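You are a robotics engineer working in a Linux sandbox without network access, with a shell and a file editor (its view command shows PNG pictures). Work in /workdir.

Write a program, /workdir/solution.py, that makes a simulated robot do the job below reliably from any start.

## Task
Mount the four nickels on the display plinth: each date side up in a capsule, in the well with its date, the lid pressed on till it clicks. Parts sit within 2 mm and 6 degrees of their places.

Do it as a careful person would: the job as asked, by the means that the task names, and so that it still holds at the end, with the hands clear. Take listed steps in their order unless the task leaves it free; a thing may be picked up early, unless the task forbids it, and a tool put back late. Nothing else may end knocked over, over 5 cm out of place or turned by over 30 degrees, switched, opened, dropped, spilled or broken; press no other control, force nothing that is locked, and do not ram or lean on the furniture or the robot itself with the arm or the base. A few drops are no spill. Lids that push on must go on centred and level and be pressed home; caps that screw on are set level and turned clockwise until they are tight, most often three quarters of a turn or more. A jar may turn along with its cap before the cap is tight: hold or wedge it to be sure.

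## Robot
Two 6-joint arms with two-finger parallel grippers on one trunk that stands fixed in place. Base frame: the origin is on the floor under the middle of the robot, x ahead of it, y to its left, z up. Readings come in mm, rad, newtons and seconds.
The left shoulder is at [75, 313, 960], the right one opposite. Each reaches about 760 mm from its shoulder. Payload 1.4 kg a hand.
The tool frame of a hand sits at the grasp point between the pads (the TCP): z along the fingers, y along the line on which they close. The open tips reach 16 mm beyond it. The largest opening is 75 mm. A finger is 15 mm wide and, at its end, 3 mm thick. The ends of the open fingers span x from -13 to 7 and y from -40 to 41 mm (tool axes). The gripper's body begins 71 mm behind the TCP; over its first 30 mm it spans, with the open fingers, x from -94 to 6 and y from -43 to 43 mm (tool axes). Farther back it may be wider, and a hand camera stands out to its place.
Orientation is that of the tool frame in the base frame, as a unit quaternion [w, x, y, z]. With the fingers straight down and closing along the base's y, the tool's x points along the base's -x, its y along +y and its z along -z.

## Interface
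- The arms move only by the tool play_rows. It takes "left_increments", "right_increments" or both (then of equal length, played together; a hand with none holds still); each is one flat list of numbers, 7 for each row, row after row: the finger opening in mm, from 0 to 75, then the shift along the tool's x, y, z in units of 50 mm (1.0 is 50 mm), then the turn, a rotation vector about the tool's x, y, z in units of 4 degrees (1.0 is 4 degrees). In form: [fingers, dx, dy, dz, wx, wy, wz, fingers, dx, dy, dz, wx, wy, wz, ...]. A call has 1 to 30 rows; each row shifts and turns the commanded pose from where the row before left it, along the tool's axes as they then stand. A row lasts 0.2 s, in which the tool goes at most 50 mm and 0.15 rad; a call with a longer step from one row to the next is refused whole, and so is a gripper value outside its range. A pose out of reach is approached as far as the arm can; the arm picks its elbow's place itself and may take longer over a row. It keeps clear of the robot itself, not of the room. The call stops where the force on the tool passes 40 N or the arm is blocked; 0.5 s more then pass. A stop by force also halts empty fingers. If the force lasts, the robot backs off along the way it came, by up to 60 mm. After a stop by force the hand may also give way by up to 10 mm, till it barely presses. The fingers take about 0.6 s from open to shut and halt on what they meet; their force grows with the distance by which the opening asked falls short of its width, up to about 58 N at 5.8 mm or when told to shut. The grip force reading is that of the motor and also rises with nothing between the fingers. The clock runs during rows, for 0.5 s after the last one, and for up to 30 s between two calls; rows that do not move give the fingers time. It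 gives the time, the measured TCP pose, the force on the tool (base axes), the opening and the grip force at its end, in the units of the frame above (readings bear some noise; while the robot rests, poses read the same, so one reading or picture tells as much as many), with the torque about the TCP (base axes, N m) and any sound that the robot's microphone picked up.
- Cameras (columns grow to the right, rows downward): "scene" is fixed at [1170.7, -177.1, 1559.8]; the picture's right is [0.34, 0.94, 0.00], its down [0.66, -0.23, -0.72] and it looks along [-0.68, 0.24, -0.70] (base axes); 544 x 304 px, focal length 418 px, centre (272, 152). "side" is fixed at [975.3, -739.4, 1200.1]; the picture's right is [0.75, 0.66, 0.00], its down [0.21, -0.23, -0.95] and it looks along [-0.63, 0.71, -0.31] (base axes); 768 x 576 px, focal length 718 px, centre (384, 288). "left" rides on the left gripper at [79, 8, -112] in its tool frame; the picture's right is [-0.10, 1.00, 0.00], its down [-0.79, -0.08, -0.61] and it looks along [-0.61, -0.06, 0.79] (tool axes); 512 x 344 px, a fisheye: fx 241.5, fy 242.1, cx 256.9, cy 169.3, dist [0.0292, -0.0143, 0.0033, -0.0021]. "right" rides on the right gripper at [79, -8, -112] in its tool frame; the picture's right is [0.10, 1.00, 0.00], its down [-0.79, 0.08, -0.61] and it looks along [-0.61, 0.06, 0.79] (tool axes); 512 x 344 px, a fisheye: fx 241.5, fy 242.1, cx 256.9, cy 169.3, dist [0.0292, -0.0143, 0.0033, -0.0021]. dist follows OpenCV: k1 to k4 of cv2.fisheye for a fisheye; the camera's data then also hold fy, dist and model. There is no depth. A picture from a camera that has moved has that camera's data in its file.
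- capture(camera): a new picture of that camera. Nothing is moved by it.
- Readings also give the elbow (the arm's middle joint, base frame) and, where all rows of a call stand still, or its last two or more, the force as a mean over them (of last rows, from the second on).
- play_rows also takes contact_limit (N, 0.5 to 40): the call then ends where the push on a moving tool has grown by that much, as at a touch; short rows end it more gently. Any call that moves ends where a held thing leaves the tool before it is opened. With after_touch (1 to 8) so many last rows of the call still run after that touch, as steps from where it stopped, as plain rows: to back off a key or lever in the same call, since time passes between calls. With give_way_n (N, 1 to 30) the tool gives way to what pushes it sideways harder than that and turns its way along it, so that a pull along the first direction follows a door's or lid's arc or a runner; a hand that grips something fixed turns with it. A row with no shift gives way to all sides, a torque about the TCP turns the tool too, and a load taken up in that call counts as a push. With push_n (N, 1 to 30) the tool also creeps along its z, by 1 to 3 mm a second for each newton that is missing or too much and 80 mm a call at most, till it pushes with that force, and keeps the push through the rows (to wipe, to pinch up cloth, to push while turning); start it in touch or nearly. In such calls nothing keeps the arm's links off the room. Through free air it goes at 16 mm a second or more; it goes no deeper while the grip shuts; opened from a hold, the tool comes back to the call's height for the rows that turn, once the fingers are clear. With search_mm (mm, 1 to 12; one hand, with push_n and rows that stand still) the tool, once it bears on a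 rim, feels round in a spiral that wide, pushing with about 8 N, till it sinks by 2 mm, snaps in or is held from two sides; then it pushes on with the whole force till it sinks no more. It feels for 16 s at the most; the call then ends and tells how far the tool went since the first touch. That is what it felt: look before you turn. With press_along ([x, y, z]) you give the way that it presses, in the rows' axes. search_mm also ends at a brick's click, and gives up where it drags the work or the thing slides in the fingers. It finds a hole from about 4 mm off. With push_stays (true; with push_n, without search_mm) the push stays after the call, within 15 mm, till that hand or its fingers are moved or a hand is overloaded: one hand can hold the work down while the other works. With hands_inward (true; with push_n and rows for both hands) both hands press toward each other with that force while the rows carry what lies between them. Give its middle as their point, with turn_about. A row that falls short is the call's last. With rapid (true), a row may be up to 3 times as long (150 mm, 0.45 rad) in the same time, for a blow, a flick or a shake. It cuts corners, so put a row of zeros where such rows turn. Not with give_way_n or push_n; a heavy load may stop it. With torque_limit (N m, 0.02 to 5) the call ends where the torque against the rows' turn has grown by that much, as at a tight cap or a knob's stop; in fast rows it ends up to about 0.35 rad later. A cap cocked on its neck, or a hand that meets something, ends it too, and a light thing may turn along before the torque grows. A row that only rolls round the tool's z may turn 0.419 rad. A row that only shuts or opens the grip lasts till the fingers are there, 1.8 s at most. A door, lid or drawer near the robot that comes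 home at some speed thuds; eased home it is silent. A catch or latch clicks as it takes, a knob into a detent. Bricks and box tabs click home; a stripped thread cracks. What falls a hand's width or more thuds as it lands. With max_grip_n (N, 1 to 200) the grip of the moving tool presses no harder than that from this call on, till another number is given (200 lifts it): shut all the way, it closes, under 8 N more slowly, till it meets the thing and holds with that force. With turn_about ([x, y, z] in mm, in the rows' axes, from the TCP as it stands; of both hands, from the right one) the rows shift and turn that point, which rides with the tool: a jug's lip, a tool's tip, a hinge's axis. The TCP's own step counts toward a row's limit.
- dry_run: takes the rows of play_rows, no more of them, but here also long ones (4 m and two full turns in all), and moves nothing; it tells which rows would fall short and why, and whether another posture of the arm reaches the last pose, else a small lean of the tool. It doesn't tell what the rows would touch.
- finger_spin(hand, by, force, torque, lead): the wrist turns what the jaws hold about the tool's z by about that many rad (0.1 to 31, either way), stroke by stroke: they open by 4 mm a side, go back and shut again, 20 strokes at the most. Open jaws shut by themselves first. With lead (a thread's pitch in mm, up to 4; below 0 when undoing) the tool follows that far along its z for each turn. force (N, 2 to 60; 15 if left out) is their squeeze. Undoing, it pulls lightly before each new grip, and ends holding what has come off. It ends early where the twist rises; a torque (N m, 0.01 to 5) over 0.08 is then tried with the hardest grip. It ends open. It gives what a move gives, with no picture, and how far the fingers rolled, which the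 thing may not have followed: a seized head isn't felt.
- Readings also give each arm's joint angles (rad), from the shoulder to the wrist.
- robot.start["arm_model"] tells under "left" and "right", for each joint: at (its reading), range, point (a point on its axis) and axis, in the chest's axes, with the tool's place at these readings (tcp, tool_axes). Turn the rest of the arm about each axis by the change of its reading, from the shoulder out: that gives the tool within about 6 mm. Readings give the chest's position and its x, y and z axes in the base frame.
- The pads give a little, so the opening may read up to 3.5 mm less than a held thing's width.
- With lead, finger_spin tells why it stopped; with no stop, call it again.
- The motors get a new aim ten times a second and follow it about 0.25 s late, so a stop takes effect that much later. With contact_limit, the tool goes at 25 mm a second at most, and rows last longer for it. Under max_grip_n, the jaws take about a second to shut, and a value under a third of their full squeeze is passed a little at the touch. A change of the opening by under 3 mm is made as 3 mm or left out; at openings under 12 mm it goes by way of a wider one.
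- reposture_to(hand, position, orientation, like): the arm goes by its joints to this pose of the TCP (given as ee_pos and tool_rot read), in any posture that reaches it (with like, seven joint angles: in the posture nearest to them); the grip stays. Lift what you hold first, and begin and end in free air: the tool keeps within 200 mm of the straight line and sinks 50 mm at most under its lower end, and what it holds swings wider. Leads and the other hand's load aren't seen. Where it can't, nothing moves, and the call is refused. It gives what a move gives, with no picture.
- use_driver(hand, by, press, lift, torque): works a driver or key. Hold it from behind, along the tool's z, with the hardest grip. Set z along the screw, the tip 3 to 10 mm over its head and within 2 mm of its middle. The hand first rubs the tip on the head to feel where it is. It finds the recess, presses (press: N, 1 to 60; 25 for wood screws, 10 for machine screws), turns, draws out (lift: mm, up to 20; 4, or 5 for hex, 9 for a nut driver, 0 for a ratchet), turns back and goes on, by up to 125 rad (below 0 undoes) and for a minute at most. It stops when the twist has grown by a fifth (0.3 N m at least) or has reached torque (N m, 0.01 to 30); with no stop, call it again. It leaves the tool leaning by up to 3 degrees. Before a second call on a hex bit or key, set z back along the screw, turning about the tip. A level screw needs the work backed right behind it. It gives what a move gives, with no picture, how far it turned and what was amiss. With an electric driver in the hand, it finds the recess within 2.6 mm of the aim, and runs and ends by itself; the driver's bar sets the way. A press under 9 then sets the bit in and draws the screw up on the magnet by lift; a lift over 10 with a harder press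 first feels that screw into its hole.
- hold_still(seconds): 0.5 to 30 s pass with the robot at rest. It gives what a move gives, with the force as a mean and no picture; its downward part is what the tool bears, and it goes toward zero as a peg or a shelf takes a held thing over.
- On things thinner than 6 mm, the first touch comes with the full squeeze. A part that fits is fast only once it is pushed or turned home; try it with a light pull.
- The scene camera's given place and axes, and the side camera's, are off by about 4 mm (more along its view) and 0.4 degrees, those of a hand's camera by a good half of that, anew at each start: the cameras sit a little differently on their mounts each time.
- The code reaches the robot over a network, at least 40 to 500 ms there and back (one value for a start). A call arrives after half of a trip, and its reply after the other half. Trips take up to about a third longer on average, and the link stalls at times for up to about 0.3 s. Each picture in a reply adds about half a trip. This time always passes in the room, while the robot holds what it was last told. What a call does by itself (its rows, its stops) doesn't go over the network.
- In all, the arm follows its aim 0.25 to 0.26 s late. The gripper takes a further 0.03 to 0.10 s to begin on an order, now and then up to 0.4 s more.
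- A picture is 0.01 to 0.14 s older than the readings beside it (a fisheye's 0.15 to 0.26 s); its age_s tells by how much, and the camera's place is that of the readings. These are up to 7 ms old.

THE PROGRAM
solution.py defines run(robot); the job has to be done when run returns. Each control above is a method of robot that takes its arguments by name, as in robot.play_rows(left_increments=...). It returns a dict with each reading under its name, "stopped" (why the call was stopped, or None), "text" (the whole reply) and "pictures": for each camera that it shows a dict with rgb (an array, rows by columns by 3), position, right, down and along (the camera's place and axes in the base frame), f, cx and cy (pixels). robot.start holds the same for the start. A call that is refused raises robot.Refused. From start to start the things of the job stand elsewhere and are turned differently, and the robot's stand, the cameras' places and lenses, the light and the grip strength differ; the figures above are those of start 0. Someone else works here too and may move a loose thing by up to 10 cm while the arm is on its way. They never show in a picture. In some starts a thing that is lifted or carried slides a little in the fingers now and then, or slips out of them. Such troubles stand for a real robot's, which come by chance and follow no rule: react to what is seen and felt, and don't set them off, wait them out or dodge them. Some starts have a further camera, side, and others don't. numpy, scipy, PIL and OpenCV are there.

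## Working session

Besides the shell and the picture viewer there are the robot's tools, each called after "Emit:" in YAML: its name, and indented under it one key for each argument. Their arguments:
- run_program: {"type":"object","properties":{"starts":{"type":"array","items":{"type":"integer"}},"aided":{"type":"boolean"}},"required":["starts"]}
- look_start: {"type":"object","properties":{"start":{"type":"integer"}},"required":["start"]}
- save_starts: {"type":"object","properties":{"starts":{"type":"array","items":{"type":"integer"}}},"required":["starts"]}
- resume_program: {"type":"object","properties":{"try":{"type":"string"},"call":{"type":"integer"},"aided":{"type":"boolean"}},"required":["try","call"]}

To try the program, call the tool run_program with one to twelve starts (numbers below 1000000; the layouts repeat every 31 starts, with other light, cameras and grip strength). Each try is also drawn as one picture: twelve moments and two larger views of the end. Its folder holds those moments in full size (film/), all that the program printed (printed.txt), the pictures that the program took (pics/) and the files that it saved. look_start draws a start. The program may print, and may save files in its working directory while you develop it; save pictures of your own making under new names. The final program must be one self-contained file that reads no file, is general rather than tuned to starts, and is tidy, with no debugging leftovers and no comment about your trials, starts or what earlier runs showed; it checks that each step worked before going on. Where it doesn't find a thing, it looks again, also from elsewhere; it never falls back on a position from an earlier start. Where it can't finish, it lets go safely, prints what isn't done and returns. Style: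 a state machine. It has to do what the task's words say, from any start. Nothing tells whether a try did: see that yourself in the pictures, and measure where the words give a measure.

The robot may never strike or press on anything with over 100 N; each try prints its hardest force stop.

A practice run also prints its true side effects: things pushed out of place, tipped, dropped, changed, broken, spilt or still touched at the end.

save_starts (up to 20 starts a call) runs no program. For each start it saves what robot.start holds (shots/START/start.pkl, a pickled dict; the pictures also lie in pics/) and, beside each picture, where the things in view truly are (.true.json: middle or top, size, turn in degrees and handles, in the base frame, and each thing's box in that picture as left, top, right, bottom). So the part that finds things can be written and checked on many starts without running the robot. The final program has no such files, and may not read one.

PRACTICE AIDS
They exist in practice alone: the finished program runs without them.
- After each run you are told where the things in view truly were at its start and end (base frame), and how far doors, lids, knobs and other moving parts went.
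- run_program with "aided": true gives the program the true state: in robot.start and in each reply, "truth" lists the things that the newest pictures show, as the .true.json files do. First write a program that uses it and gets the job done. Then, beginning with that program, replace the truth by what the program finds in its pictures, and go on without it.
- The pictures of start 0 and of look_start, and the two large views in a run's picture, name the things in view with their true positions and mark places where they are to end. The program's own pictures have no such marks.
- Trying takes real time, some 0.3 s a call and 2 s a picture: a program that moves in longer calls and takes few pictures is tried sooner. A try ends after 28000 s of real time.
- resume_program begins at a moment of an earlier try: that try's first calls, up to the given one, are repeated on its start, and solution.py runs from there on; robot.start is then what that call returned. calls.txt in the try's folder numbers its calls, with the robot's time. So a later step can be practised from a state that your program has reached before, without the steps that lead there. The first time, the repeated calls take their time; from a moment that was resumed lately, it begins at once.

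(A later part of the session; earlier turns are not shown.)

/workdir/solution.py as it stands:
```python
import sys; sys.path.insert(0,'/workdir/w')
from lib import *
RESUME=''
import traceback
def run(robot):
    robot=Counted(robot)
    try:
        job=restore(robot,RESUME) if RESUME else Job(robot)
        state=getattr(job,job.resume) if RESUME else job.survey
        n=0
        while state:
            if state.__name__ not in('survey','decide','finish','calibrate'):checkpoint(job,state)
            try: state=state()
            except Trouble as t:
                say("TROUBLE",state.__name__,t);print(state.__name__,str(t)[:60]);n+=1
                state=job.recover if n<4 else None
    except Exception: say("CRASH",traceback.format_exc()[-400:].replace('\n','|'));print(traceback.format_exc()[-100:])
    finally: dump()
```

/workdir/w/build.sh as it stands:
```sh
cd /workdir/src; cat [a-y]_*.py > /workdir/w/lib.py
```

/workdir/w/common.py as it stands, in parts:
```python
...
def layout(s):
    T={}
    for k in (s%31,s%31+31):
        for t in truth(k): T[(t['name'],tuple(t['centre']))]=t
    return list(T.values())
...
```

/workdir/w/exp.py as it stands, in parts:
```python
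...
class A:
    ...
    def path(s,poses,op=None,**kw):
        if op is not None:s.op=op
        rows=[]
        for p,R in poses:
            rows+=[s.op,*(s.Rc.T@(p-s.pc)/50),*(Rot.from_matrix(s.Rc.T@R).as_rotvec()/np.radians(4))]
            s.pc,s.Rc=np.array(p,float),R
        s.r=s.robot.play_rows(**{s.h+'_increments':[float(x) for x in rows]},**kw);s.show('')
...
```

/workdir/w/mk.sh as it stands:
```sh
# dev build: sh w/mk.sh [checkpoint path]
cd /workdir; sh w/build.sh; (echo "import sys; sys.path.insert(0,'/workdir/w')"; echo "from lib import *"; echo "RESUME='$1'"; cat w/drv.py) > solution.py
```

```bash
cd /workdir && cat src/g_plan.py src/y_dev.py; cat w/ed.py w/e.sh w/o.sh w/sh.py w/off.py w/common.py
```

```text
# ------------------------------------------------------------------ where to slide the plinth when a well is out of reach
# Poses are (x, y, yaw) as the scene camera sees them.

GYRATION = 80.0         # turns the plinth's yaw into a length
ALLOWED_SHIFT, ALLOWED_TURN = 50.0, np.radians(30)
COMFORT = 12.0          # a margin beyond which nothing is gained
CELL, SHIFT_CELLS, RIM_CELLS, TURNS = 4.0, 48, 30, np.radians(np.arange(-93, 94, 3))


def leeway(home, x, y, yaw):
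    """How far a pose lies inside what still counts as the plinth's own place."""
    return np.minimum(ALLOWED_SHIFT - np.hypot(x - home[0], y - home[1]),
                      GYRATION * (ALLOWED_TURN - np.abs(wrap(yaw - home[2]))))


class Need:
    """What a slide is for: to bring each of some seats into a circle of reach, with the plinth at home or anywhere."""

    def __init__(self, seats, circles, home, stay_home):
        self.seats, self.circles, self.home, self.stay_home = seats, circles, home, stay_home

    def margin(self, x, y, yaw):
        margin = np.minimum(leeway(self.home, x, y, yaw) if self.stay_home else np.inf, np.full_like(x, COMFORT))
        for seat in self.seats:
            spot = x + 1j * y + np.exp(1j * yaw) * complex(*seat[:2])
            margin = np.minimum(margin, np.max([radius - np.abs(spot - complex(*centre[:2])) for centre, radius in self.circles], 0))
        return margin


class Room:
    """The free table around the plinth: where there is no board and the picture shows no sharp edge."""

    def __init__(self, view, poses):
        plinth, self.start = next((board, flat(pose)) for board, pose in poses.items() if board.name == "plinth")
        self.middle = SHIFT_CELLS + RIM_CELLS
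        axis = np.arange(-self.middle, self.middle + 1) * CELL
        ground = np.stack(np.meshgrid(axis + self.start[0], axis + self.start[1], TABLE_HEIGHT, indexing="ij"), -1)[:, :, 0]
        taken = np.zeros(ground.shape[:2], bool)
        for board, pose in poses.items():
            view.hide(transform(inverse(view.pose) @ pose, board.hull()), 6)
            if board is not plinth:
                taken |= (np.abs(transform(inverse(pose), ground)[..., :2]) < board.size / 2).all(-1)
        pixels = view.project(transform(inverse(view.pose), ground))
        shade = cv2.GaussianBlur(np.log(view.sample(pixels) + 30), (0, 0), 0.8)
        taken |= (np.hypot(*np.gradient(shade, axis=(0, 1))).max(2) > 0.16) & view.shows(pixels)
        self.gap = np.maximum(ndimage.distance_transform_edt(~taken) - 0.5, 0) * CELL
        self.rim = polyline(np.array(plinth.hull())[[0, 2, 6, 4, 0]], ANY, 0, spacing=7, inset=0)[:, :3]

    def gap_at(self, points):
        cells = ((points[..., :2] - self.start[:2]) / CELL).round().astype(int) + self.middle
        return self.gap[tuple(np.clip(cells, 0, 2 * self.middle).T)]

    def best_pose(self, need):
        """The margin and the pose, at the end of a free straight slide, that meets a need best."""
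        side = 2 * SHIFT_CELLS + 1
        gaps = np.full((len(TURNS), side, side), np.inf)
        for layer, turn in zip(gaps, TURNS):
            for i, j in (transform(frame(turn=(self.start[2] + turn) * UP), self.rim)[:, :2] / CELL).round().astype(int):
                np.minimum(layer, self.gap[RIM_CELLS + i:, RIM_CELLS + j:][:side, :side], out=layer)
        origin = np.array([len(TURNS) // 2, SHIFT_CELLS, SHIFT_CELLS])[:, None]
        steps = np.indices(gaps.shape).reshape(3, -1) - origin
        x, y, yaw = self.start[:, None] + steps[[1, 2, 0]] * np.array([CELL, CELL, TURNS[1] - TURNS[0]])[:, None]
        margin, home = need.margin(x, y, yaw), need.home
        wanted = np.clip(gaps[tuple(origin)], 3, COMFORT)
        for share in np.linspace(0, 1, 17)[1:]:
            gap = gaps[tuple(origin + (share * steps).round().astype(int))]
            margin = np.minimum(margin, np.where(gap > 0, COMFORT * gap / wanted, -np.inf))
        best = np.argmax(margin - 0.04 * (np.hypot(x - home[0], y - home[1]) + GYRATION * np.abs(wrap(yaw - home[2]))))
        return margin[best], np.array([x[best], y[best], yaw[best]])


class Pinch:
    """A hold on the plinth: one finger in an empty well, the other on the outside, toward side."""

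    def __init__(self, arm, seat, side, plinth):
        outer = np.where(side, side * np.r_[plinth.size / 2, 0], seat)
        inner = seat + WELL_RADIUS * side
        self.arm, self.side, self.width = arm, side, length(outer - inner)
        self.place, self.outside = (inner + outer) / 2 + (PLINTH_TOP - WELL_DEPTH) * UP, outer + 12 * side

    def stance(self, pose, tilt_degrees):
        """The stance that holds the plinth at pose, with some reach to spare; None if there is none."""
        away = (transform(pose, self.place) - self.arm.base) * (1, 1, 0)
        yaw = heading(away) + wrap(2 * (heading(pose[:3, :3] @ self.side) + np.pi / 2 - heading(away))) / 2
        return self.arm.stance_for(transform(pose, self.place) + 8 * away / length(away), yaw, tilt_degrees)


# DEV-BEGIN
import pickle
np.set_printoptions(precision=2, suppress=True, linewidth=220)
LOG = []
OUT = []
TRUTH = [None]


class Fatal(Exception):
    pass


def say(*words):
    OUT.append(" ".join(str(np.round(w, 2)) if isinstance(w, (float, np.ndarray)) else str(w) for w in words))


def trace(kind, arm, *more):
    r = arm.reading
    entry = dict(kind=kind, hand=arm.hand, aim=arm.aim.copy(), q=arm.joints(), bias=arm.bias.copy(), mount=arm.mount, tool=arm.pose((0, 0, 0)),
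                 opening=arm.read("opening"), t=r["time_s"], trim=arm.trim.copy())
    if kind in ("play", "reposture"):
        extra = [l for l in r["text"].split("\n") if not l.startswith(("left_", "right_", "chest", "time_s")) and "joints allow" not in l]
        say(" ", kind, arm.hand[0], r["time_s"], "tip", arm.pose()[:3, 3], "lag", (1e3 * (arm.aim - arm.joints())).round(1), "F", arm.read("contact_force"),
            "op", arm.read("opening"), arm.read("finger_force"), r["stopped"] or "", *extra)
    elif kind == "picture":
        entry["reply"] = more[0]
        TRUTH[:] = [more[0].get("truth")]
        entry["n"] = sum(e["kind"] == "picture" for e in LOG)
        say("  picture", entry["n"])
    elif kind == "locate":
        entry.update(board=more[0].name, pose=more[0].pose.copy(), edges=more[0].edges(), held=arm.held and arm.held.kind.name, held_at=arm.held_at)
        say("  locate", more[0].name, more[1].count, more[1].share, more[1].state[:3], np.degrees(more[1].state[3:6]), more[1].state[6:10])
    elif kind in ("sight", "held"):
        entry.update(part=more[0].kind.name, place=more[0].place.copy(), pose=more[0].board.pose.copy(), held_at=arm.held_at, tilt=arm.stance.tilt)
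        say("  " + kind, more[0].kind.name, more[1].count, more[1].share, more[1].state[:2], more[1].state[8:10], "->", more[0].place + more[1].state[:3])
    elif kind == "calibrate":
        say("  calibrate", more[0].share, more[0].state[:3], more[0].state[6])
    LOG.append(entry)


def truth(part):
    """(dz, tilt) of the true thing of the part's kind nearest to where it is believed to be, and its offset from the plinth's well."""
    t = TRUTH[0]
    if not t:
        return ""
    t = t["things"] if isinstance(t, dict) else t
    key = {"capsule": "coin capsule", "coin": "nickel", "lid": "capsule lid"}[part.kind.name]
    c = [x for x in t if key in x["name"]]
    if not c:
        return "truth: none"
    x = min(c, key=lambda x: length(x["centre"] - part.position()))
    p = [x for x in t if x["name"] == "display plinth"]
    o = ""
    if p and part.board.name == "plinth":
        o = (transform(inverse(level(*p[0]["centre"][:2], np.radians(p[0]["yaw"]))), x["centre"]) - min(ROW, key=lambda r: length(r - part.place)))[:2].round(1)
    return f"truth {x['name']} z {x['centre'][2] - 760} tilt {x.get('tilt')} {o}"


class Counted:
    """The robot, with its calls counted for checkpoints."""
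    def __init__(self, robot):
        self.robot, self.start, self.Refused, self.calls = robot, robot.start, robot.Refused, 0

    def __getattr__(self, name):
        if name.startswith("__"):
        def call(**k):
            self.calls += 1
            return getattr(self.robot, name)(**k)
        return call

    def __reduce__(self):
        return (int, (self.calls,))


def checkpoint(job, state=None):
    if isinstance(job.robot, Counted):
        say("@", job.robot.calls, state and state.__name__)
        job.resume = state and state.__name__
        pickle.dump(job, open(f"job{job.robot.calls}.pkl", "wb"))


def restore(robot, path):
    job = pickle.load(open(path, "rb"))
    robot.calls = job.robot
    for holder in [job] + job.arms:
        holder.robot = robot
    return job


def dump():
    for e in LOG:
        if "reply" in e:
            e["reply"] = dict(pictures={k: dict(p, rgb=cv2.imencode(".jpg", p["rgb"], [1, 97, cv2.IMWRITE_JPEG_SAMPLING_FACTOR, 0x111111])[1]) for k, p in e["reply"]["pictures"].items()},
                              truth=e["reply"].get("truth"))
    pickle.dump(LOG, open("log.pkl", "wb"))
    open("out.txt", "w").write("\n".join(OUT) + "\n")
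# DEV-END
def sub(f,a,b,n=1):
    f='/workdir/src/'+f; s=open(f).read()
    assert s.count(a)>=1,(f,a)
    assert n==0 or s.count(a)==n,(f,a,s.count(a))
    open(f,'w').write(s.replace(a,b))
def between(f,a,b,new):
    f='/workdir/src/'+f; s=open(f).read()
    i=s.index(a); j=s.index(b,i) if b else len(s)
    open(f,'w').write(s[:i]+new+s[j:])
# events of a run: sh w/e.sh RUNPREFIX [pattern]
for d in /workdir/runs/$1*; do echo "== $d"; awk '/^  picture/{n=$2;next} /^@/{c=$2;next} /^MISS/{m++;l=$0;next} /^  (play|reposture)/{if($0~/stopped|heard/){sub(/lag.*\] F/,"F");print "   " substr($0,1,200)};next} /^  /{if($0~/^  (locate|sight|held|follow|calibrate|surprise|restless)/)next} {if(m){$0=$0 " (" m " " substr(l,5) ")"};m=0;gsub(/  +/," ");gsub(/\[ /,"[");print "@" c "/" n " " $0}' $d/out.txt | grep -a "${2:-.}" | cut -c1-220; done
# compact view of a run's log
f=$(ls -d /workdir/runs/$1*)/out.txt
awk '/^  picture/{printf "[%s]",$2;next} /^  (play|reposture)/{ if (P=="" && $0 !~ /op [0-9.]+ [0-9.]+ +[a-zA-Z]/) next; sub(/lag.*\] F/,"F")} /^  locate/{ if (L=="") {printf "%s/%s ",$3,$4; next}} /^MISS/{m=$0;n++;next} /^  (sight|held)/{ if (L=="") sub(/\[.*\] ->/,"->")} {if(n){printf "(%d)%s ",n,m;n=0}; gsub(/  +/," "); print}' P=$P L=$L $f | cut -c1-230
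# montage of logged pictures: python sh.py RUN crop scale cols idx...
import sys,glob,pickle,cv2,numpy as np
from off import load
L=[e for e in load(sys.argv[1]) if e['kind']=='picture']
crop={'full':(0,344,0,512),'top':(0,230,0,512),'tip':(85,185,197,317),'mid':(50,200,157,357)}[sys.argv[2]];sc=float(sys.argv[3]);cols=int(sys.argv[4]);T=[]
idx=[]
for a in sys.argv[5:]:
    idx+=list(range(*map(int,a.split(':')))) if ':' in a else [int(a)]
for i in idx:
    p=list(L[i]['reply']['pictures'].values())[0];im=cv2.resize(p['rgb'][crop[0]:crop[1],crop[2]:crop[3],::-1],None,fx=sc,fy=sc,interpolation=cv2.INTER_CUBIC)
    cv2.putText(im,str(i),(3,14),0,.5,(0,255,0));T.append(im)
while len(T)%cols:T.append(T[0]*0)
cv2.imwrite('/workdir/w/m.png',np.vstack([np.hstack(T[i:i+cols]) for i in range(0,len(T),cols)]))
# offline helpers on logged runs
import sys,glob,pickle;sys.path.insert(0,'/workdir/w')
from lib import *
def load(run):
    L=pickle.load(open(sorted(glob.glob(f'/workdir/runs/{run}*'),key=len)[0]+'/log.pkl','rb'))
    for e in L:
        for p in e.get('reply',{}).get('pictures',{}).values():
            if p['rgb'].ndim<3:p['rgb']=cv2.imdecode(p['rgb'],1)
    return L
def masked(e,held=None,level=None):
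    v=View(list(e['reply']['pictures'].values())[0])
    for hull in [(h+(0,e['opening']/2,0))*(1,s,1) for h in FINGER_HULLS for s in(-1,1)]+[BODY_HULL]: v.hide(transform(inverse(e['mount']),hull))
    if held: v.hide(transform(inverse(e['mount'])@frame(held[1],level),{'capsule':CAPSULE,'coin':COIN,'lid':LID}[held[0]].hull()))
    return v
def pairs(L):
    out={}
    for e in L:
        if e['kind']=='picture': p=e
        if e['kind']=='locate': out[p['n']]=(p,e)
    return out
def draw(v,fit,k=0,sc=3,box=None):
    im=cv2.resize(np.clip(v.lens['rgb'][...,::-1]*1.0,0,255).astype(np.uint8),None,fx=sc,fy=sc,interpolation=cv2.INTER_CUBIC)
    px,out,st,vis=fit.found[k]
    for p,o,s,w,r in zip(px,out,st,vis,fit.residual):
        if w: cv2.circle(im,tuple(((p+o*r+.5)*sc).round().astype(int).tolist()),1,(0,255,0) if abs(r)<.7 and s>0 else (0,0,255),-1)
    return im if box is None else im[box[0]*sc:box[1]*sc,box[2]*sc:box[3]*sc]
import json,glob,pickle,numpy as np
def truth(s):
    T={}
    for f in glob.glob(f'/workdir/shots/{s}/pics/*.true.json'):
        for t in json.load(open(f))['things']:
            T[(t['name'],tuple(t['centre']))]=t
    return list(T.values())
def layout(s):
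    T={}
    for k in (s%31,s%31+31):
        for t in truth(k): T[(t['name'],tuple(t['centre']))]=t
    return list(T.values())
def start(s): return pickle.load(open(f'/workdir/shots/{s}/start.pkl','rb'))
```

```bash
cd /workdir && cat src/h_job.py
```

```text
# ------------------------------------------------------------------ the job

CARRY_HEIGHT = TABLE_HEIGHT + 58
HIGH = TABLE_HEIGHT + 130
STROKE = 14.0           # of the plinth, between two looks


class Well:
    def __init__(self, seat):
        self.seat, self.coin, self.stack, self.clicked = seat, None, [], False

    def wants(self):
        return (CAPSULE, COIN, LID, None)[len(self.stack)]


class Errand:
    """One part's way with one arm: to a well, or to a place where the other arm can take it over."""

    def __init__(self, arm, part, board, place, well=None):
        self.arm, self.part, self.board, self.place, self.well = arm, part, board, place, well


class Job:
    """The state machine: each state is a method that gives the next one."""

    def __init__(self, robot):
        self.robot = robot
        self.arms = [Arm(robot, "left"), Arm(robot, "right")]
        self.boards = [Board(name) for name in ("plinth", "coin", "capsule", "lid")]
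        self.plinth, self.coin_board = self.boards[:2]
        self.coins = list(self.coin_board.parts)
        self.wells = [Well(seat) for seat in ROW]
        self.seen = {}          # the boards' poses as the scene camera gives them
        self.home = self.handle = self.active = self.errand = None
        self.slides = 0         # since a part was last mounted

    # ---- moving about

    def retract(self, arm):
        arm.travel(arm.toward(arm.pose()[:3, 3], 440), max(CARRY_HEIGHT, arm.pose()[2, 3]))
        arm.rise(TABLE_HEIGHT + 150)
        arm.realign()

    def park(self):
        arm, self.active = self.active, None
        if arm:
            self.retract(arm)
            arm.use(UPRIGHT)
            arm.move(arm.joints_for(np.array([250, arm.base[1] + 20 * arm.side, TABLE_HEIGHT + 200])))

    def ready(self, arm, stance):
        """Parks the other arm and brings this one into a stance."""
        if self.active is not arm:
            self.park()
        elif arm.stance is not stance:
            self.retract(arm)
        self.active = arm
        if arm.stance is not stance:
            away = (arm.pose()[:3, 3] - arm.base) * (1, 1, 0)
            arm.use(stance)
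            arm.move(arm.joints_for(arm.base * (1, 1, 0) + away * 420 / length(away) + HIGH * UP))

    def look(self, arm, board, span=0):
        """A hand's picture in which the board has been located; None if it is not there."""
        view = arm.view()
        bare = view.hidden.copy()
        if arm.held:
            view.hide(transform(inverse(arm.mount) @ frame(arm.held_at, arm.stance.level), arm.held.kind.hull()))
        if not (locate(arm, board, view, span) or not span and locate(arm, board, view, 15, 3)):
            return None
        note_dates(arm, board, view)
        view.hidden = bare
        return view

    def find(self, arm, board):
        """Looks for a board from high above and from several sides."""
        arm.rise(HIGH)
        for offset in ((0, 70, 0), (-70, 0, 0), (0, -70, 0)):
            arm.travel(board.pose[:3, 3] + np.multiply(offset, (1, arm.side, 1)), HIGH + 20)
            if locate(arm, board, arm.view(), 150, 90 if board.labels else 44):
                return
        raise Trouble(f"the {board.name} board is not seen")

    def visit(self, arm, board, place):
        """Brings the tip over a place of a board and sees where the board is."""
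        for _ in range(5):
            expected, low = transform(board.pose, place), arm.sure
            arm.travel(expected, CARRY_HEIGHT if low else HIGH)
            view = self.look(arm, board, 110)
            if view is None:
                self.find(arm, board)
            elif low and length(transform(board.pose, place) - expected) < 25:
                return view
        raise Trouble(f"the {board.name} board is not seen steadily")

    def steer(self, arm, board, place, across, heights, point=None):
        """Settles until the camera sees the tip, or another point of the tool, near enough to a place of the board."""
        def near():
            miss[:] = arm.pose(point)[:3, 3] - transform(board.pose, place)
            say("MISS", miss @ board.pose[:3, :3])  # DEV
            return length(miss[:2]) < across + slack and heights[0] - slack < miss[2] < heights[1] + slack

        miss = np.zeros(3)
        for attempt in range(20):
            slack = 0.04 * attempt
            arm.settle(transform(board.pose, place), point)
            found = near()
            if found:
                view = self.look(arm, board)
                if view is None:
                    raise Trouble(f"the {board.name} board is no longer seen")
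                found = near()
            arm.trim -= max(0.25, 0.7 / (1 + attempt)) * miss * (1, 1, not heights[0] < miss[2] < heights[1] or across > 3)
            if found:
                return view
        raise Trouble("the hand does not settle")

    def picture(self, camera):
        reply = self.robot.capture(camera=camera)
        trace("picture", self.arms[0], reply)  # DEV
        return View(reply["pictures"][camera])

    def spare(self, position):
        return max(arm.spare(position) for arm in self.arms)

    def well_spare(self, well):
        return self.spare(transform(self.plinth.pose, well.seat))

    # ---- states: finding things

    def survey(self):
        view = View(self.robot.start["pictures"]["scene"])
        orders = (self.boards, self.boards[:2] + self.boards[:1:-1])
        found = max((find_boards(view, view.pose, order, []) for order in orders),
                    key=lambda found: sum(score for score, _ in found.values()))
        for board, (score, pose) in found.items():
            board.pose = self.seen[board] = pose
        return self.calibrate

    def calibrate(self):
        """Finds where each hand's camera sits, with a light board behind the dark fingers."""
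        for arm in sorted(self.arms, key=lambda arm: arm.spare(self.plinth.pose[:3, 3])):
            self.ready(arm, OVERHEAD)
            tries = []
            for board in sorted(self.boards[1:], key=lambda board: -arm.spare(board.pose[:3, 3])):
                arm.travel(board.pose[:3, 3], HIGH)
                tries.append(arm.calibrate())
                if tries[-1][0] > 0.8:
                    break
            arm.mount = max(tries, key=lambda found: found[0])[1]
        return self.inspect

    def inspect(self):
        """Sees with a hand's camera where the plinth lies for the arms."""
        arm = max(self.arms, key=lambda arm: arm.spare(self.plinth.pose[:3, 3]))
        self.ready(arm, OVERHEAD)
        arm.opening = 75.0
        self.visit(arm, self.plinth, PLINTH_TOP * UP)
        return self.decide

    def read_dates(self):
        """Pairs each well with the coin whose label looks the same."""
        for sharpness, offset in ((0.9, 35), (1.2, -30), (1.4, 20)):
            for board, k in itertools.product((self.plinth, self.coin_board), (1, 2, 0, 3)):
                if board.dates[k][0] < sharpness:
                    place = board.labels[k] + (0, offset, 0)
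                    arm = max(self.arms, key=lambda arm: min(arm.spare(transform(board.pose, place)), 0) + (arm is self.active))
                    self.ready(arm, OVERHEAD)
                    arm.opening = 75.0
                    self.visit(arm, board, place)
            order, lead = pair_dates(self.plinth, self.coin_board)
            if lead > 0.15:
                for well, k in zip(self.wells, order):
                    well.coin = self.coins[k]
                return self.decide
        raise Trouble("the dates cannot be read")

    # ---- states: choosing the next step

    def decide(self):
        for arm in self.arms:
            arm.measure_reach()
        waiting = [well for well in self.wells if not well.clicked]
        say("DECIDE", [round(arm.reach) for arm in self.arms], [round(self.well_spare(well)) for well in self.wells])  # DEV
        if not waiting:
            return self.finish
        least = -9 if self.slides or any(well.stack for well in waiting) else 0
        astray = self.home is not None and leeway(self.home, *flat(self.seen[self.plinth])) < 3
        work = [well for well in waiting if well is not self.handle or not (astray or self.well_spare(well) < least)]
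        if not work or any(self.well_spare(well) < least for well in work):
            return self.slide
        if self.wells[0].coin is None:
            return self.read_dates
        options = [option for well in work for option in self.options(well)]
        if not options:
            raise Trouble("the parts that are left are out of reach")
        self.errand = min(options, key=lambda option: option[0])[1]
        return self.pick if self.errand.well is None or self.errand.well.wants() else self.press

    def reaching(self, position):
        """The arms that reach a position with ease, else the one that just does."""
        return [arm for arm in self.arms if arm.spare(position) >= np.clip(self.spare(position), -RESERVE, 0)]

    def options(self, well):
        """The errands that bring the well's next part to it or nearer, each with its rank."""
        kind, workers = well.wants(), self.reaching(transform(self.plinth.pose, well.seat))
        if kind is None:
            yield from (((-1, arm is not self.active), Errand(arm, well.stack[-1], self.plinth, well.seat, well)) for arm in workers)
        mounted = [part for other in self.wells for part in other.stack]
        for part in [well.coin] if kind is COIN else [part for board in self.boards for part in board.parts if part.kind is kind]:
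            if part in mounted or any(other.place[2] + other.kind.hollow > part.place[2] + 1
                                      for other in part.board.parts_at(part.place) if other is not part):
                continue
            for arm in self.reaching(part.position()):
                ease = (arm is not self.active, self.well_spare(well), -arm.spare(part.position()))
                if arm in workers:
                    yield (part.board.name == kind.name, *ease), Errand(arm, part, self.plinth, well.seat + kind.ends * UP, well)
                    continue
                for seat in ROW:
                    shared = min(other.spare(transform(self.coin_board.pose, seat)) for other in self.arms)
                    below = self.coin_board.parts_at(seat)
                    if shared > 0 and (not below or kind is not COIN and all(other.kind is COIN for other in below)):
                        top = PEDESTAL_TOP + sum(other.kind.height for other in below)
                        yield (2 + len(below), *ease, -shared), Errand(arm, part, self.coin_board, seat + (top - kind.hollow) * UP)

    # ---- states: handling parts

    def pick(self):
        arm, part = self.errand.arm, self.errand.part
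        kind, board = part.kind, part.board
        say("PICK", kind.name, arm.hand, board.name, part.place, "spare", arm.spare(part.position()))  # DEV
        self.ready(arm, OVERHEAD)
        arm.opening = 2 * kind.radius + 11
        sight(arm, part, self.visit(arm, board, part.place))
        if not sight(arm, part, self.steer(arm, board, part.place + (kind.height + 7) * UP, 4, (-4, 4))):
            raise Trouble(f"the {kind.name} is not seen")
        for _ in range(3):
            if arm.opening == 0:
                arm.grip(2 * kind.radius + 11)
            sight(arm, part, self.steer(arm, board, part.place + kind.grip * UP, 1.5, (-1.0, 0.6)))
            arm.grip(0, max_grip_n=20)
            arm.held_at = transform(inverse(arm.pose((0, 0, 0))), part.position()) * (1, 0, 1)
            say("HELD", arm.stance.level.T @ (arm.held_at - arm.tip), arm.read("opening"))  # DEV
            if arm.grips(kind) and arm.held_height() + kind.grip < 2:
                break
        if not arm.grips(kind):
            arm.grip(2 * kind.radius + 11)
            raise Trouble(f"the {kind.name} is not gripped")
        arm.held, arm.clicked = part, False
        board.parts.remove(part)
        arm.rise(CARRY_HEIGHT)
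        return self.put

    def put(self):
        errand = self.errand
        arm, part, board, well = errand.arm, errand.part, errand.board, errand.well
        place = errand.place.copy()
        if well and well.stack:
            place[:2] = well.stack[0].place[:2]
        release = np.r_[place[:2], part.kind.released + arm.held_height() if well else place[2] + 0.7]
        say("PUT", part.kind.name, arm.hand, board.name, release, "spare", arm.spare(transform(board.pose, place)))  # DEV
        sight_held(arm, self.visit(arm, board, place))
        sight_held(arm, self.steer(arm, board, release + 9 * UP, 4, (-4, 4), arm.held_at))
        self.steer(arm, board, release, 0.6 if well else 1.2, (-2.0, 1.0), arm.held_at)
        arm.grip(2 * part.kind.radius + 7)
        arm.held, part.board, part.place = None, board, place
        board.parts.append(part)
        arm.rise(CARRY_HEIGHT - 15)
        return self.check

    def check(self):
        errand = self.errand
        arm, part, well = errand.arm, errand.part, errand.well
        aimed = part.place.copy()
        there = sight(arm, part, self.look(arm, errand.board) or self.visit(arm, errand.board, part.place))
        say("CHECK", part.kind.name, there, part.place - aimed, truth(part))  # DEV
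        if well:
            well.stack.append(part)
            self.slides = 0
        return self.press if well and part.kind is LID else self.decide

    def press(self):
        arm, well = self.errand.arm, self.errand.well
        top = np.r_[well.stack[0].place[:2], LID.ends + LID.height]
        if arm is not self.active or length(arm.pose()[:3, 3] - transform(self.plinth.pose, top)) > 40:
            self.ready(arm, OVERHEAD)
            self.visit(arm, self.plinth, top)
        arm.opening = 3.0
        self.steer(arm, self.plinth, top + 7 * UP, 1.5, (-2.5, 2.5))
        joints = arm.joints_for(transform(self.plinth.pose, top))
        way = 0.4 * arm.pose()[:3, 2] * (1, 1, 0) - UP
        for force in (1, 6, 10, 13, 16, 19, 22):
            aim = arm.exert(joints, force * way)
            arm.play(arm.ramp([aim], 6) + [aim])
            if arm.clicked and force > 12:
                break
        well.clicked = arm.clicked
        say("PRESS", force, well.clicked, (1e3 * (arm.aim - arm.joints())).round())  # DEV
        arm.move(joints, pace=10)
        arm.rise(CARRY_HEIGHT - 15)
        there = sight(arm, well.stack[-1], self.look(arm, self.plinth) or self.visit(arm, self.plinth, top))
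        say("PRESSED", there, well.stack[-1].place[:2] - well.seat[:2], truth(well.stack[-1]))  # DEV
        if not well.clicked:
            raise Trouble("the lid does not click")
        return self.decide

    # ---- states: sliding the plinth

    def overview(self):
        """Parks the arms and follows the boards with the scene camera. The plinth's own place moves with it when another moves it."""
        self.park()
        view = self.picture("scene")
        for board in self.boards:
            pose = follow(view, board, self.seen[board], 25, 6)
            pose = follow(view, board, self.seen[board], 140, 44) if pose is None else pose
            if pose is not None:
                if board is self.plinth and self.home is not None and length((pose - self.seen[board])[:, 3]) > 25:
                    self.home = self.home + flat(pose) - flat(self.seen[board])
                self.seen[board] = pose
        return view

    def slide(self):
        """Slides the plinth to where the arms reach the wells that wait; if they can, near its own place."""
        plinth = self.plinth
        self.slides += 1
        room = Room(self.overview(), self.seen)
        self.home = room.start if self.home is None else self.home
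        offset = room.start - flat(plinth.pose)
        circles = [(arm.base[:2] + offset[:2], arm.reach) for arm in self.arms]
        waiting = [well for well in self.wells if not well.clicked]
        empty = [well for well in waiting if not well.stack]
        need = Need([well.seat for well in waiting], circles, self.home, True)
        margin, goal = room.best_pose(need)
        if margin < 6 and len(waiting) > 1:
            self.handle = self.handle or max(empty, key=lambda well: self.spare(transform(level(*self.home), well.seat)))
            need = Need([well.seat for well in waiting if well is not self.handle], circles, self.home, False)
            margin, goal = room.best_pose(need)
        say("SLIDE", margin, (goal - room.start) * (1, 1, 57.3), "offset", offset)  # DEV
        if margin < -5 or self.slides > 8:
            raise Trouble("the plinth cannot be slid into reach")
        pinch, stance = self.choose_pinch(empty, [level(*pose - offset) for pose in np.linspace(room.start, goal, 7)], room)
        arm = pinch.arm
        self.ready(arm, stance)
        arm.opening = pinch.width + 20
        self.visit(arm, plinth, pinch.place)
        self.steer(arm, plinth, pinch.place + 16 * UP, 4, (-4, 4))
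        self.steer(arm, plinth, pinch.place + 6 * UP, 2.5, (-2, 2))
        aim = arm.exert(arm.joints_for(transform(plinth.pose, pinch.place)), -1.5 * UP)
        arm.play(arm.ramp([aim], 6) + [aim])
        arm.grip(0, max_grip_n=45)
        say("PINCH", arm.hand, pinch.place, pinch.width, np.degrees(stance.tilt), stance.roll, arm.read("opening"))  # DEV
        try:
            self.tow(arm, pinch, goal, lambda pose: need.margin(*pose) > min(margin - 2, 9))
            arm.move(arm.now(), pace=10)
            arm.grip(pinch.width + 14)
        except Trouble as trouble:
            print(f"The hold on the plinth ended early: {trouble}")
            say("TOW", trouble)  # DEV
            arm.grip(arm.read("opening") + 14)
        arm.rise(CARRY_HEIGHT)
        home, self.home = self.home, None
        self.overview()
        self.home, plinth.pose = home, level(*flat(self.seen[plinth]) - offset)
        say("SLID", need.margin(*flat(self.seen[plinth])), leeway(home, *flat(self.seen[plinth])))  # DEV
        return self.slide if need.margin(*flat(self.seen[plinth])) < min(margin - 5, 4) else self.inspect

    def choose_pinch(self, empty, path, room):
        """The hold that lasts longest along the path, and the stance that takes it."""
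        best = ((0,), None, None)
        for arm, well, tilt in itertools.product(self.arms, empty, (42, 46, 36)):
            for side in [(0, -1, 0)] + [(np.sign(well.seat[0]), 0, 0)] * (well in self.wells[::len(ROW) - 1]):
                pinch = Pinch(arm, well.seat, np.array(side, float), self.plinth)
                stances = list(itertools.takewhile(bool, (pinch.stance(pose, tilt) for pose in path)))
                if len(stances) > 1 and room.gap_at(transform(level(*room.start), pinch.outside)) > 0:
                    merit = (len(stances), pinch.width > 20, tilt == 42, -abs(stances[0].roll))
                    best = max(best, (merit, pinch, stances[0]), key=lambda option: option[0])
        if best[1] is None:
            raise Trouble("the plinth is out of reach")
        return best[1:]

    def tow(self, arm, pinch, goal, enough):
        """Draws the held plinth straight toward goal, stroke by stroke, until it is far enough or the arm cannot follow."""
        def left():
            gap = goal - flat(self.seen[self.plinth])
            return np.r_[gap[:2], GYRATION * wrap(gap[2])]

        plinth, pull, whole, height, blind = self.plinth, 4.0, left(), arm.pose()[2, 3], 0
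        for _ in range(int(length(whole) / 7) + 8):
            before, seen, hand = left(), self.seen[plinth], arm.pose()
            if enough(flat(seen)) or length(before) < 3 or blind > 3 or not -7 < arm.read("opening") - pinch.width < 4:
                break
            step = before - whole * max(0, (before @ whole / length(whole) - STROKE) / length(whole))
            way = step / length(step)
            target = level(*flat(plinth.pose) + step / (1, 1, GYRATION)) @ inverse(plinth.pose) @ hand
            joints = arm.chain.solve(frame((*target[:2, 3], height), tool_turn(heading(target[:3, 2]), arm.stance.tilt)),
                                     arm.now(), arm.tip)
            if joints is None or not arm.chain.allows(joints - arm.bias, 0.2):
                break
            force = pull * way * (1, 1, 0)
            torque = (pull * GYRATION * way[2] + np.cross(plinth.pose[:3, 3] - hand[:3, 3], force)[2]) * UP
            aim = arm.exert(joints, force - 0.7 * UP, torque)
            arm.play(arm.ramp([aim], 8) + [aim])
            carried = [level(*pose[:2, 3], heading(pose[:3, 2])) for pose in (arm.pose(), hand)]
            expected = level(*flat(seen) + flat(carried[0] @ inverse(carried[1]) @ plinth.pose) - flat(plinth.pose))
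            view = self.picture("scene")
            for hull in arm.limbs():
                view.hide(transform(inverse(view.pose), hull))
            found = follow(view, plinth, expected, 22, 10)
            self.seen[plinth], blind = (expected, blind + 1) if found is None else (found, 0)
            plinth.pose = level(*flat(plinth.pose) + flat(self.seen[plinth]) - flat(seen))
            say("TOW", pull, step, before - left(), "blind", blind, (flat(expected) - flat(self.seen[plinth])) * (1, 1, 80),  # DEV
                "z", arm.pose()[2, 3] - height, (1e3 * (arm.aim - arm.joints())).round())  # DEV
            pull = np.clip(pull + 0.08 * (step - (before - left())) @ way + 0.4 * (length(before - left()) < 2), 2, 8.5)

    # ---- states: after trouble

    def recover(self):
        arm = self.active
        if arm:
            if arm.held and not arm.grips(arm.held.kind):
                raise Fatal("lost part")  # DEV
            if not arm.held and arm.read("opening") > 8:
                arm.grip(min(75, arm.read("opening") + 10))
            arm.rise(max(CARRY_HEIGHT, arm.pose()[2, 3]))
            if arm.adrift:
                self.retract(arm)
            if arm.held:
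                return self.put
        return self.decide

    # ---- states: the end

    def finish(self):
        self.park()
        say("DONE")  # DEV
        return None
```

```bash
cd /workdir/w && sh mk.sh && python sh.py 028_start124 full 1.4 2 45 47 48 51 && sh o.sh 028_start124 | tail -40
```

```text
CHECK coin True [0.02 0.55 0. ] truth modern nickel z 19.0 tilt 0 [-0.4 0.5]
DECIDE [588, 588] [93, 70, 43, 13]
@ 136 pick
PICK lid left lid [28. 30. 19.] spare 57.68
[43]226/0.97  surprise [ 8.32 -14.35 -1.83] [-0.93 -1.61 1.28] False
 sight lid 37 1.0 -> [28.01 30.02 19. ]
[44]234/0.95 (2)MISS [-0.04  3.68  0.46]  sight lid 48 1.0 -> [28.05 30. 19. ]
[45]225/0.94 (2)MISS [-0.22 -1.32  0.01]  sight lid 48 1.0 -> [28.05 30.03 19. ]
HELD [2.14 0. 0.44] 34.3
@ 144 put
PUT lid left plinth [74.89 11.9 20.44] spare 13.32
[46]119/0.93  surprise [-5.8 0.3 2.64] [-0. 0.91 -0.59] False
 held lid 32 0.97 -> [27.39 29.89 19. ]
[47]61/0.71 (2)MISS [ 1.33  0.53 -0.46]  held lid 33 1.0 -> [28.08 30.01 19. ]
[48]57/0.67 56/0.67 (6)MISS [ 0.41 -0.5  -0.68]  surprise [ 0.44 0.21 -0.9 ] [-0.26 1.15 -0.34] False
TROUBLE put the plinth board is no longer seen
@ 155 recover
@ 156 put
PUT lid left plinth [74.89 11.9 20.44] spare 10.18
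[49]84/0.76  surprise [ 1.23 0.98 -1.88] [-0.09 1.3 0.03] False
 held lid 32 0.97 -> [28.01 30.03 19. ]
[50]62/0.7 (2)MISS [-0.39  0.53 -1.32]  held lid 33 1.0 -> [28.1 30.01 19. ]
[51]52/0.6 55/0.63 (1)MISS [-0.46  0.13 -1.52]  surprise [-0.35 0.61 1.15] [ 0.52 -0.4 -0.09] False
TROUBLE put the plinth board is no longer seen
@ 162 recover
@ 163 put
PUT lid left plinth [74.89 11.9 20.44] spare 14.49
[52]86/0.8  surprise [ 1.5 0.75 -0.37] [-0. 0.83 0.09] False
 held lid 33 1.0 -> [28.01 30.02 19. ]
[53]62/0.64 (2)MISS [-3.23  2.17 -2.74]  held lid 29 0.88 -> [28.2 29.97 19. ]
[54]51/0.59 50/0.57 (9)MISS [-0.88  0.22 -1.15]  surprise [0.55 1.27 1.37] [ 0.5 -0.5 0.02] False
TROUBLE put the plinth board is no longer seen
@ 177 recover
@ 178 put
PUT lid left plinth [74.89 11.9 20.44] spare 16.27
[55]86/0.83  surprise [1.82 0.63 0.57] [ 0.48 -0.25 0.3 ] False
 held lid 30 0.91 -> [27.91 30.13 19. ]
[56]60/0.66 (2)MISS [-1.03  0.57  2.22]  held lid 33 1.0 -> [28.09 30.02 19. ]
[57]54/0.63 49/0.57 (8)MISS [ 0.52 -0.13 -0.84]  surprise [-0.77 -0.66 1.13] [ 0.42 -0.18 -0.37] False
TROUBLE put the plinth board is no longer seen
```

View /workdir/w/m.png

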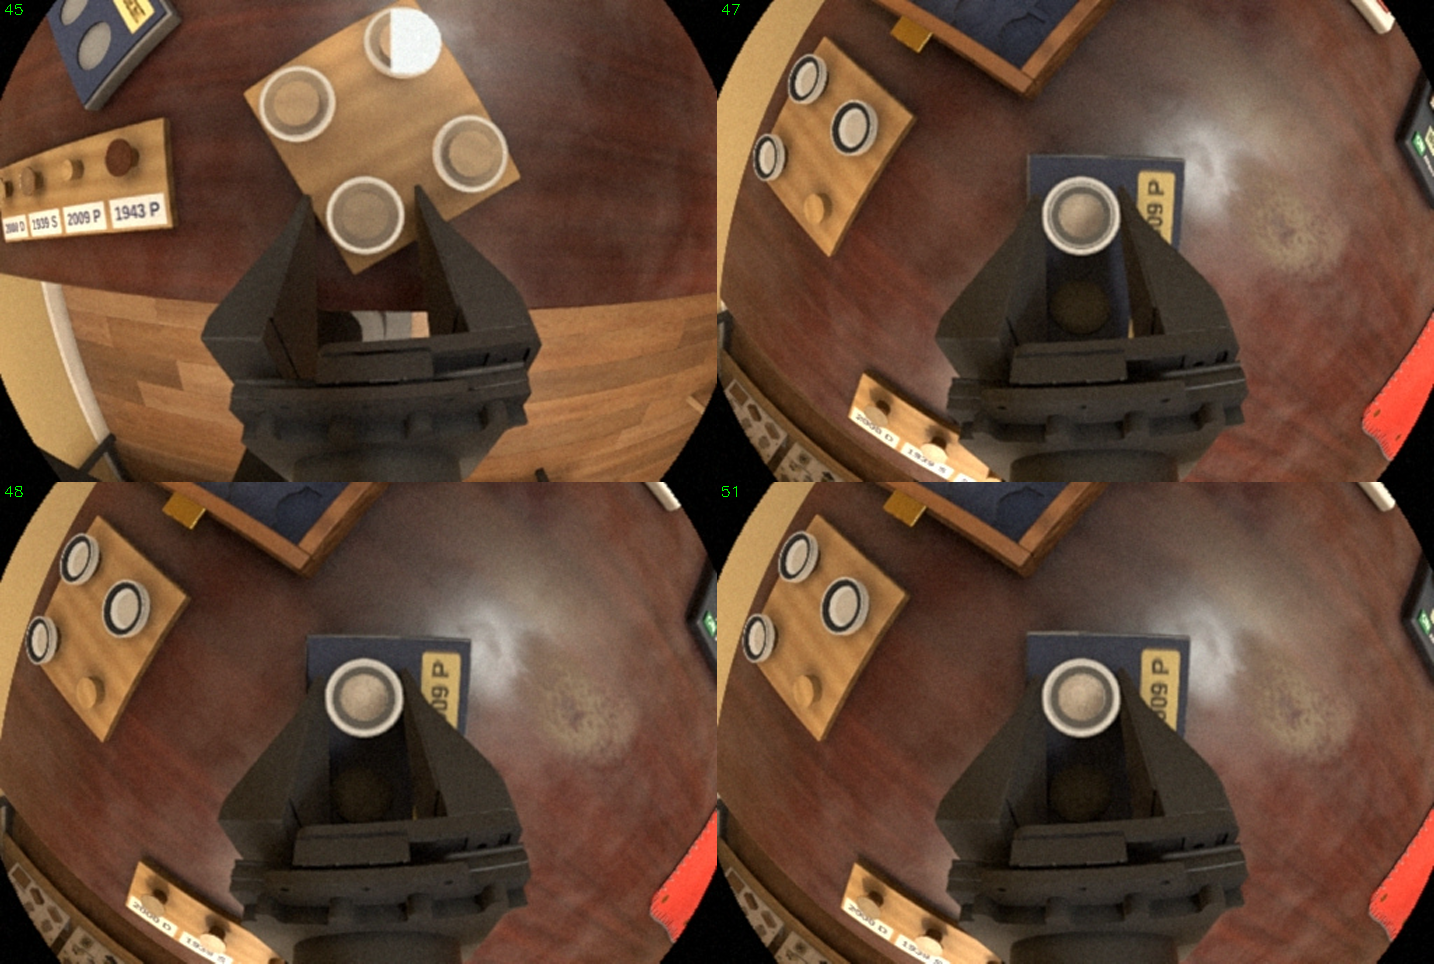

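```bash
cd /workdir && grep -ah "^CHECK\|^PRESS" runs/02[6-8]*/out.txt | cut -c1-130 | awk '{$1=$1};1' | sort | head -90; python - <<'E'
import sys;sys.path.insert(0,'w')
from common import *
import collections
c=collections.Counter();H={}
for s in range(31):
    for t in layout(s):
        c[t['name']]+=1;H.setdefault(t['name'],[]).append((t['centre'][2]-760,*t['size']))
for k,v in c.most_common(): print(k,v,np.array(H[k]).max(0))
E
```

```text
CHECK capsule True [ 0. 0.38 -0. ] truth coin capsule z 18.0 tilt 0 [-0. 0.1]
CHECK capsule True [ 0.01 -0.59 -0. ] truth coin capsule z 18.0 tilt 0 [ 0.4 -1. ]
CHECK capsule True [ 0.04 0.67 -0. ] truth coin capsule z 18.0 tilt 0 [ 0.7 -0.4]
CHECK capsule True [ 0.06 0.03 -0. ] truth coin capsule z 18.0 tilt 0 [ 0.4 -0.5]
CHECK capsule True [ 0.09 -0.17 -0. ] truth coin capsule z 18.0 tilt 0 [0.2 0.3]
CHECK capsule True [ 0.1 -0.27 -0. ] truth coin capsule z 18.0 tilt 0 [-0.2 0.6]
CHECK capsule True [ 0.11 0.01 -0. ] truth coin capsule z 18.0 tilt 0 [-0. -0.1]
CHECK capsule True [ 0.12 -0.33 -0. ] truth coin capsule z 18.0 tilt 0 [ 1. -0.4]
CHECK capsule True [ 0.25 -0.2 -0. ] truth coin capsule z 18.0 tilt 0 [ 0.3 -0.5]
CHECK capsule True [ 0.35 0.28 -0. ] truth coin capsule z 18.0 tilt 0 [1.1 1.4]
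CHECK capsule True [ 0.39 -0.5 -0. ] truth coin capsule z 18.0 tilt 0 [ 1. -0.9]
CHECK capsule True [ 0.44 -0.25 -0. ] truth coin capsule z 22.0 tilt 0
CHECK capsule True [ 0.44 -0.59 -0. ] truth coin capsule z 18.0 tilt 0 [ 0.9 -0.5]
CHECK capsule True [ 0.52 -0.43 -0. ] truth coin capsule z 18.0 tilt 0 [ 0.3 -0. ]
CHECK capsule True [-0.01 -0.23 -0. ] truth coin capsule z 18.0 tilt 0 [0.2 0. ]
CHECK capsule True [-0.03 0.04 0. ] truth coin capsule z 22.0 tilt 0
CHECK capsule True [-0.08 -0.1 -0. ] truth coin capsule z 18.0 tilt 0 [ 0.4 -0.5]
CHECK capsule True [-0.08 0.09 -0. ] truth coin capsule z 18.0 tilt 0 [-0.6 -0.2]
CHECK capsule True [-0.08 0.72 -0. ] truth coin capsule z 22.0 tilt 0
CHECK capsule True [-0.11 -0.1 -0. ] truth coin capsule z 18.0 tilt 0 [-1. -0.3]
CHECK capsule True [-0.17 -0.21 -0. ] truth coin capsule z 18.0 tilt 0 [-1. 0.3]
CHECK capsule True [-0.23 -0.6 -0. ] truth coin capsule z 18.0 tilt 0 [ 0.4 -0.5]
CHECK capsule True [-0.29 -0.47 -0. ] truth coin capsule z 18.0 tilt 0 [ 0.7 -0. ]
CHECK capsule True [-0.41 -0.53 -0. ] truth coin capsule z 18.0 tilt 0 [-0.5 -1. ]
CHECK capsule True [-0.54 0.11 -0. ] truth coin capsule z 18.0 tilt 0 [-0.8 -0.6]
CHECK capsule True [-0.61 -0.58 -0. ] truth coin capsule z 18.0 tilt 0 [-1.2 -1. ]
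CHECK capsule True [-0.67 -0.7 -0. ] truth coin capsule z 18.0 tilt 0 [-0.5 -1.1]
CHECK capsule True [-0.75 0.22 0. ] truth coin capsule z 24.0 tilt 0
CHECK capsule True [-2.9 -0.21 0. ] truth coin capsule z 22.0 tilt 0
CHECK coin False [0. 0. 0.] truth dark war nickel z 21.0 tilt 9 [ 0.4 -0.5]
CHECK coin True [ 0.03 -0.17 0. ] truth modern nickel z 19.0 tilt 0 [-0.2 0.6]
CHECK coin True [ 0.04 -0.08 0. ] truth modern nickel z 19.0 tilt 0 [ 0.2 -0.4]
CHECK coin True [ 0.2 -0.22 0. ] truth old nickel z 19.0 tilt 0 [ 0.1 -1. ]
CHECK coin True [ 0.22 -1.15 0. ] truth shiny nickel z 21.0 tilt 10 [ 0.7 -1.5]
CHECK coin True [ 0.24 -0.25 0. ] truth old nickel z 19.0 tilt 0 [1. 0.4]
CHECK coin True [ 0.25 -0.62 0. ] truth dark war nickel z 19.0 tilt 0 [ 0.4 -0.5]
CHECK coin True [ 0.34 -0.25 0. ] truth old nickel z 19.0 tilt 0 [1.3 0.2]
CHECK coin True [-0.03 0.09 0. ] truth dark war nickel z 19.0 tilt 0 [-0.6 -0. ]
CHECK coin True [-0.08 -0.18 0. ] truth shiny nickel z 19.0 tilt 0 [-1.2 -1. ]
CHECK coin True [-0.09 -0.07 0. ] truth modern nickel z 19.0 tilt 0 [-1. 0.3]
CHECK coin True [-0.13 -0.17 0. ] truth shiny nickel z 19.0 tilt 0 [-0.8 -0.2]
CHECK coin True [-0.2 -0.12 0. ] truth modern nickel z 19.0 tilt 0 [-0.7 -0.4]
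CHECK coin True [-0.45 -0.32 0. ] truth old nickel z 19.0 tilt 0 [-0.6 -0.2]
CHECK coin True [-0.46 0.59 0. ] truth shiny nickel z 19.0 tilt 0 [0.5 0.4]
CHECK coin True [-0.61 0.01 0. ] truth dark war nickel z 19.0 tilt 0 [ 0.4 -0.5]
CHECK coin True [-0.73 -0.6 0. ] truth dark war nickel z 19.0 tilt 0 [ 0.3 -1. ]
CHECK coin True [-0.78 0.08 0. ] truth modern nickel z 19.0 tilt 0 [-0.7 -0.3]
CHECK coin True [-1.5 -0.63 -0. ] truth shiny nickel z 20.0 tilt 0
CHECK coin True [0.02 0.55 0. ] truth modern nickel z 19.0 tilt 0 [-0.4 0.5]
CHECK coin True [0.18 0.03 0. ] truth shiny nickel z 19.0 tilt 0 [ 0.4 -1. ]
CHECK coin True [0.2 1.06 0. ] truth shiny nickel z 19.0 tilt 0 [1.1 0.8]
CHECK coin True [0.6 0.52 0. ] truth modern nickel z 19.0 tilt 0 [0.9 0.6]
CHECK coin True [0.63 0.27 0. ] truth modern nickel z 19.0 tilt 0 [-0.1 -0.2]
CHECK coin True [0.64 1.51 0. ] truth dark war nickel z 19.0 tilt 0 [1.4 0.9]
CHECK lid True [ 0.03 -0.45 0. ] truth capsule lid z 22.0 tilt 0 [-0.8 -0.6]
CHECK lid True [ 0.09 -0.12 0. ] truth capsule lid z 22.0 tilt 0 [-0.8 -0.6]
CHECK lid True [ 0.13 -0.37 0. ] truth capsule lid z 22.0 tilt 0 [ 0.3 -0. ]
CHECK lid True [ 0.5 -0.12 0. ] truth capsule lid z 22.0 tilt 0 [-0.2 -0.9]
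CHECK lid True [ 0.6 -0.22 0. ] truth capsule lid z 22.0 tilt 0 [ 0.4 -1. ]
CHECK lid True [ 0.71 -0.55 0. ] truth capsule lid z 22.0 tilt 0 [ 0.3 -0.3]
CHECK lid True [ 0.82 -0.97 0. ] truth capsule lid z 22.0 tilt 0 [ 0.7 -2. ]
CHECK lid True [ 0.92 -0.25 0. ] truth capsule lid z 22.0 tilt 0 [ 0.4 -0.5]
CHECK lid True [ 0.94 -0.19 0. ] truth capsule lid z 22.0 tilt 0 [ 0.4 -0.5]
CHECK lid True [-0.01 0.07 0. ] truth capsule lid z 22.0 tilt 0 [ 0.3 -0.5]
CHECK lid True [-0.12 0. 0. ] truth capsule lid z 22.0 tilt 0 [-1.5 -1.2]
CHECK lid True [-0.14 -0.17 0. ] truth capsule lid z 22.0 tilt 0 [-0.5 -1.1]
CHECK lid True [-0.27 0.28 0. ] truth capsule lid z 22.0 tilt 0 [ 0.9 -0.5]
CHECK lid True [-0.29 -0.32 0. ] truth capsule lid z 22.0 tilt 0 [-0.6 -0.6]
CHECK lid True [-0.44 -0.31 0. ] truth capsule lid z 22.0 tilt 0 [-0.9 -1.2]
CHECK lid True [-1. 0.1 0. ] truth capsule lid z 22.0 tilt 0 [ 0.1 -0.6]
CHECK lid True [0.13 0.42 0. ] truth capsule lid z 22.0 tilt 0 [0.5 0.4]
CHECK lid True [0.31 0.25 0. ] truth capsule lid z 22.0 tilt 0 [1.1 1.4]
CHECK lid True [0.49 0.1 0. ] truth capsule lid z 18.0 tilt 0
CHECK lid True [0.51 0.39 0. ] truth capsule lid z 22.0 tilt 0 [0.5 0.5]
CHECK lid True [1.06 0.25 0. ] truth capsule lid z 22.0 tilt 0 [0.2 0. ]
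PRESS 13 True [ -14. 72. 33. 76. -119. 2.]
PRESS 13 True [ -21. 93. 47. 74. -128. 2.]
PRESS 13 True [ 11. 92. 49. 67. 106. -0.]
PRESS 13 True [ 13. 90. 41. 68. 103. 2.]
PRESS 13 True [ 13. 94. 49. 58. 100. 2.]
PRESS 13 True [ 14. 100. 47. 63. 106. 2.]
PRESS 13 True [ 14. 101. 46. 62. 109. -2.]
PRESS 13 True [ 14. 87. 45. 49. 107. 0.]
PRESS 13 True [ 15. 100. 53. 48. 106. 2.]
PRESS 13 True [ 15. 96. 44. 57. 103. -2.]
PRESS 13 True [ 17. 96. 44. 93. 131. -3.]
PRESS 13 True [ 19. 94. 56. 55. 133. 0.]
PRESS 13 True [ 9. 85. 39. 60. 102. 0.]
PRESS 13 True [ 9. 91. 43. 55. 100. -0.]
PRESS 13 True [12. 85. 43. 50. 97. -2.]Traceback (most recent call last):
  File "<stdin>", line 7, in <module>
KeyError: 'size'
```

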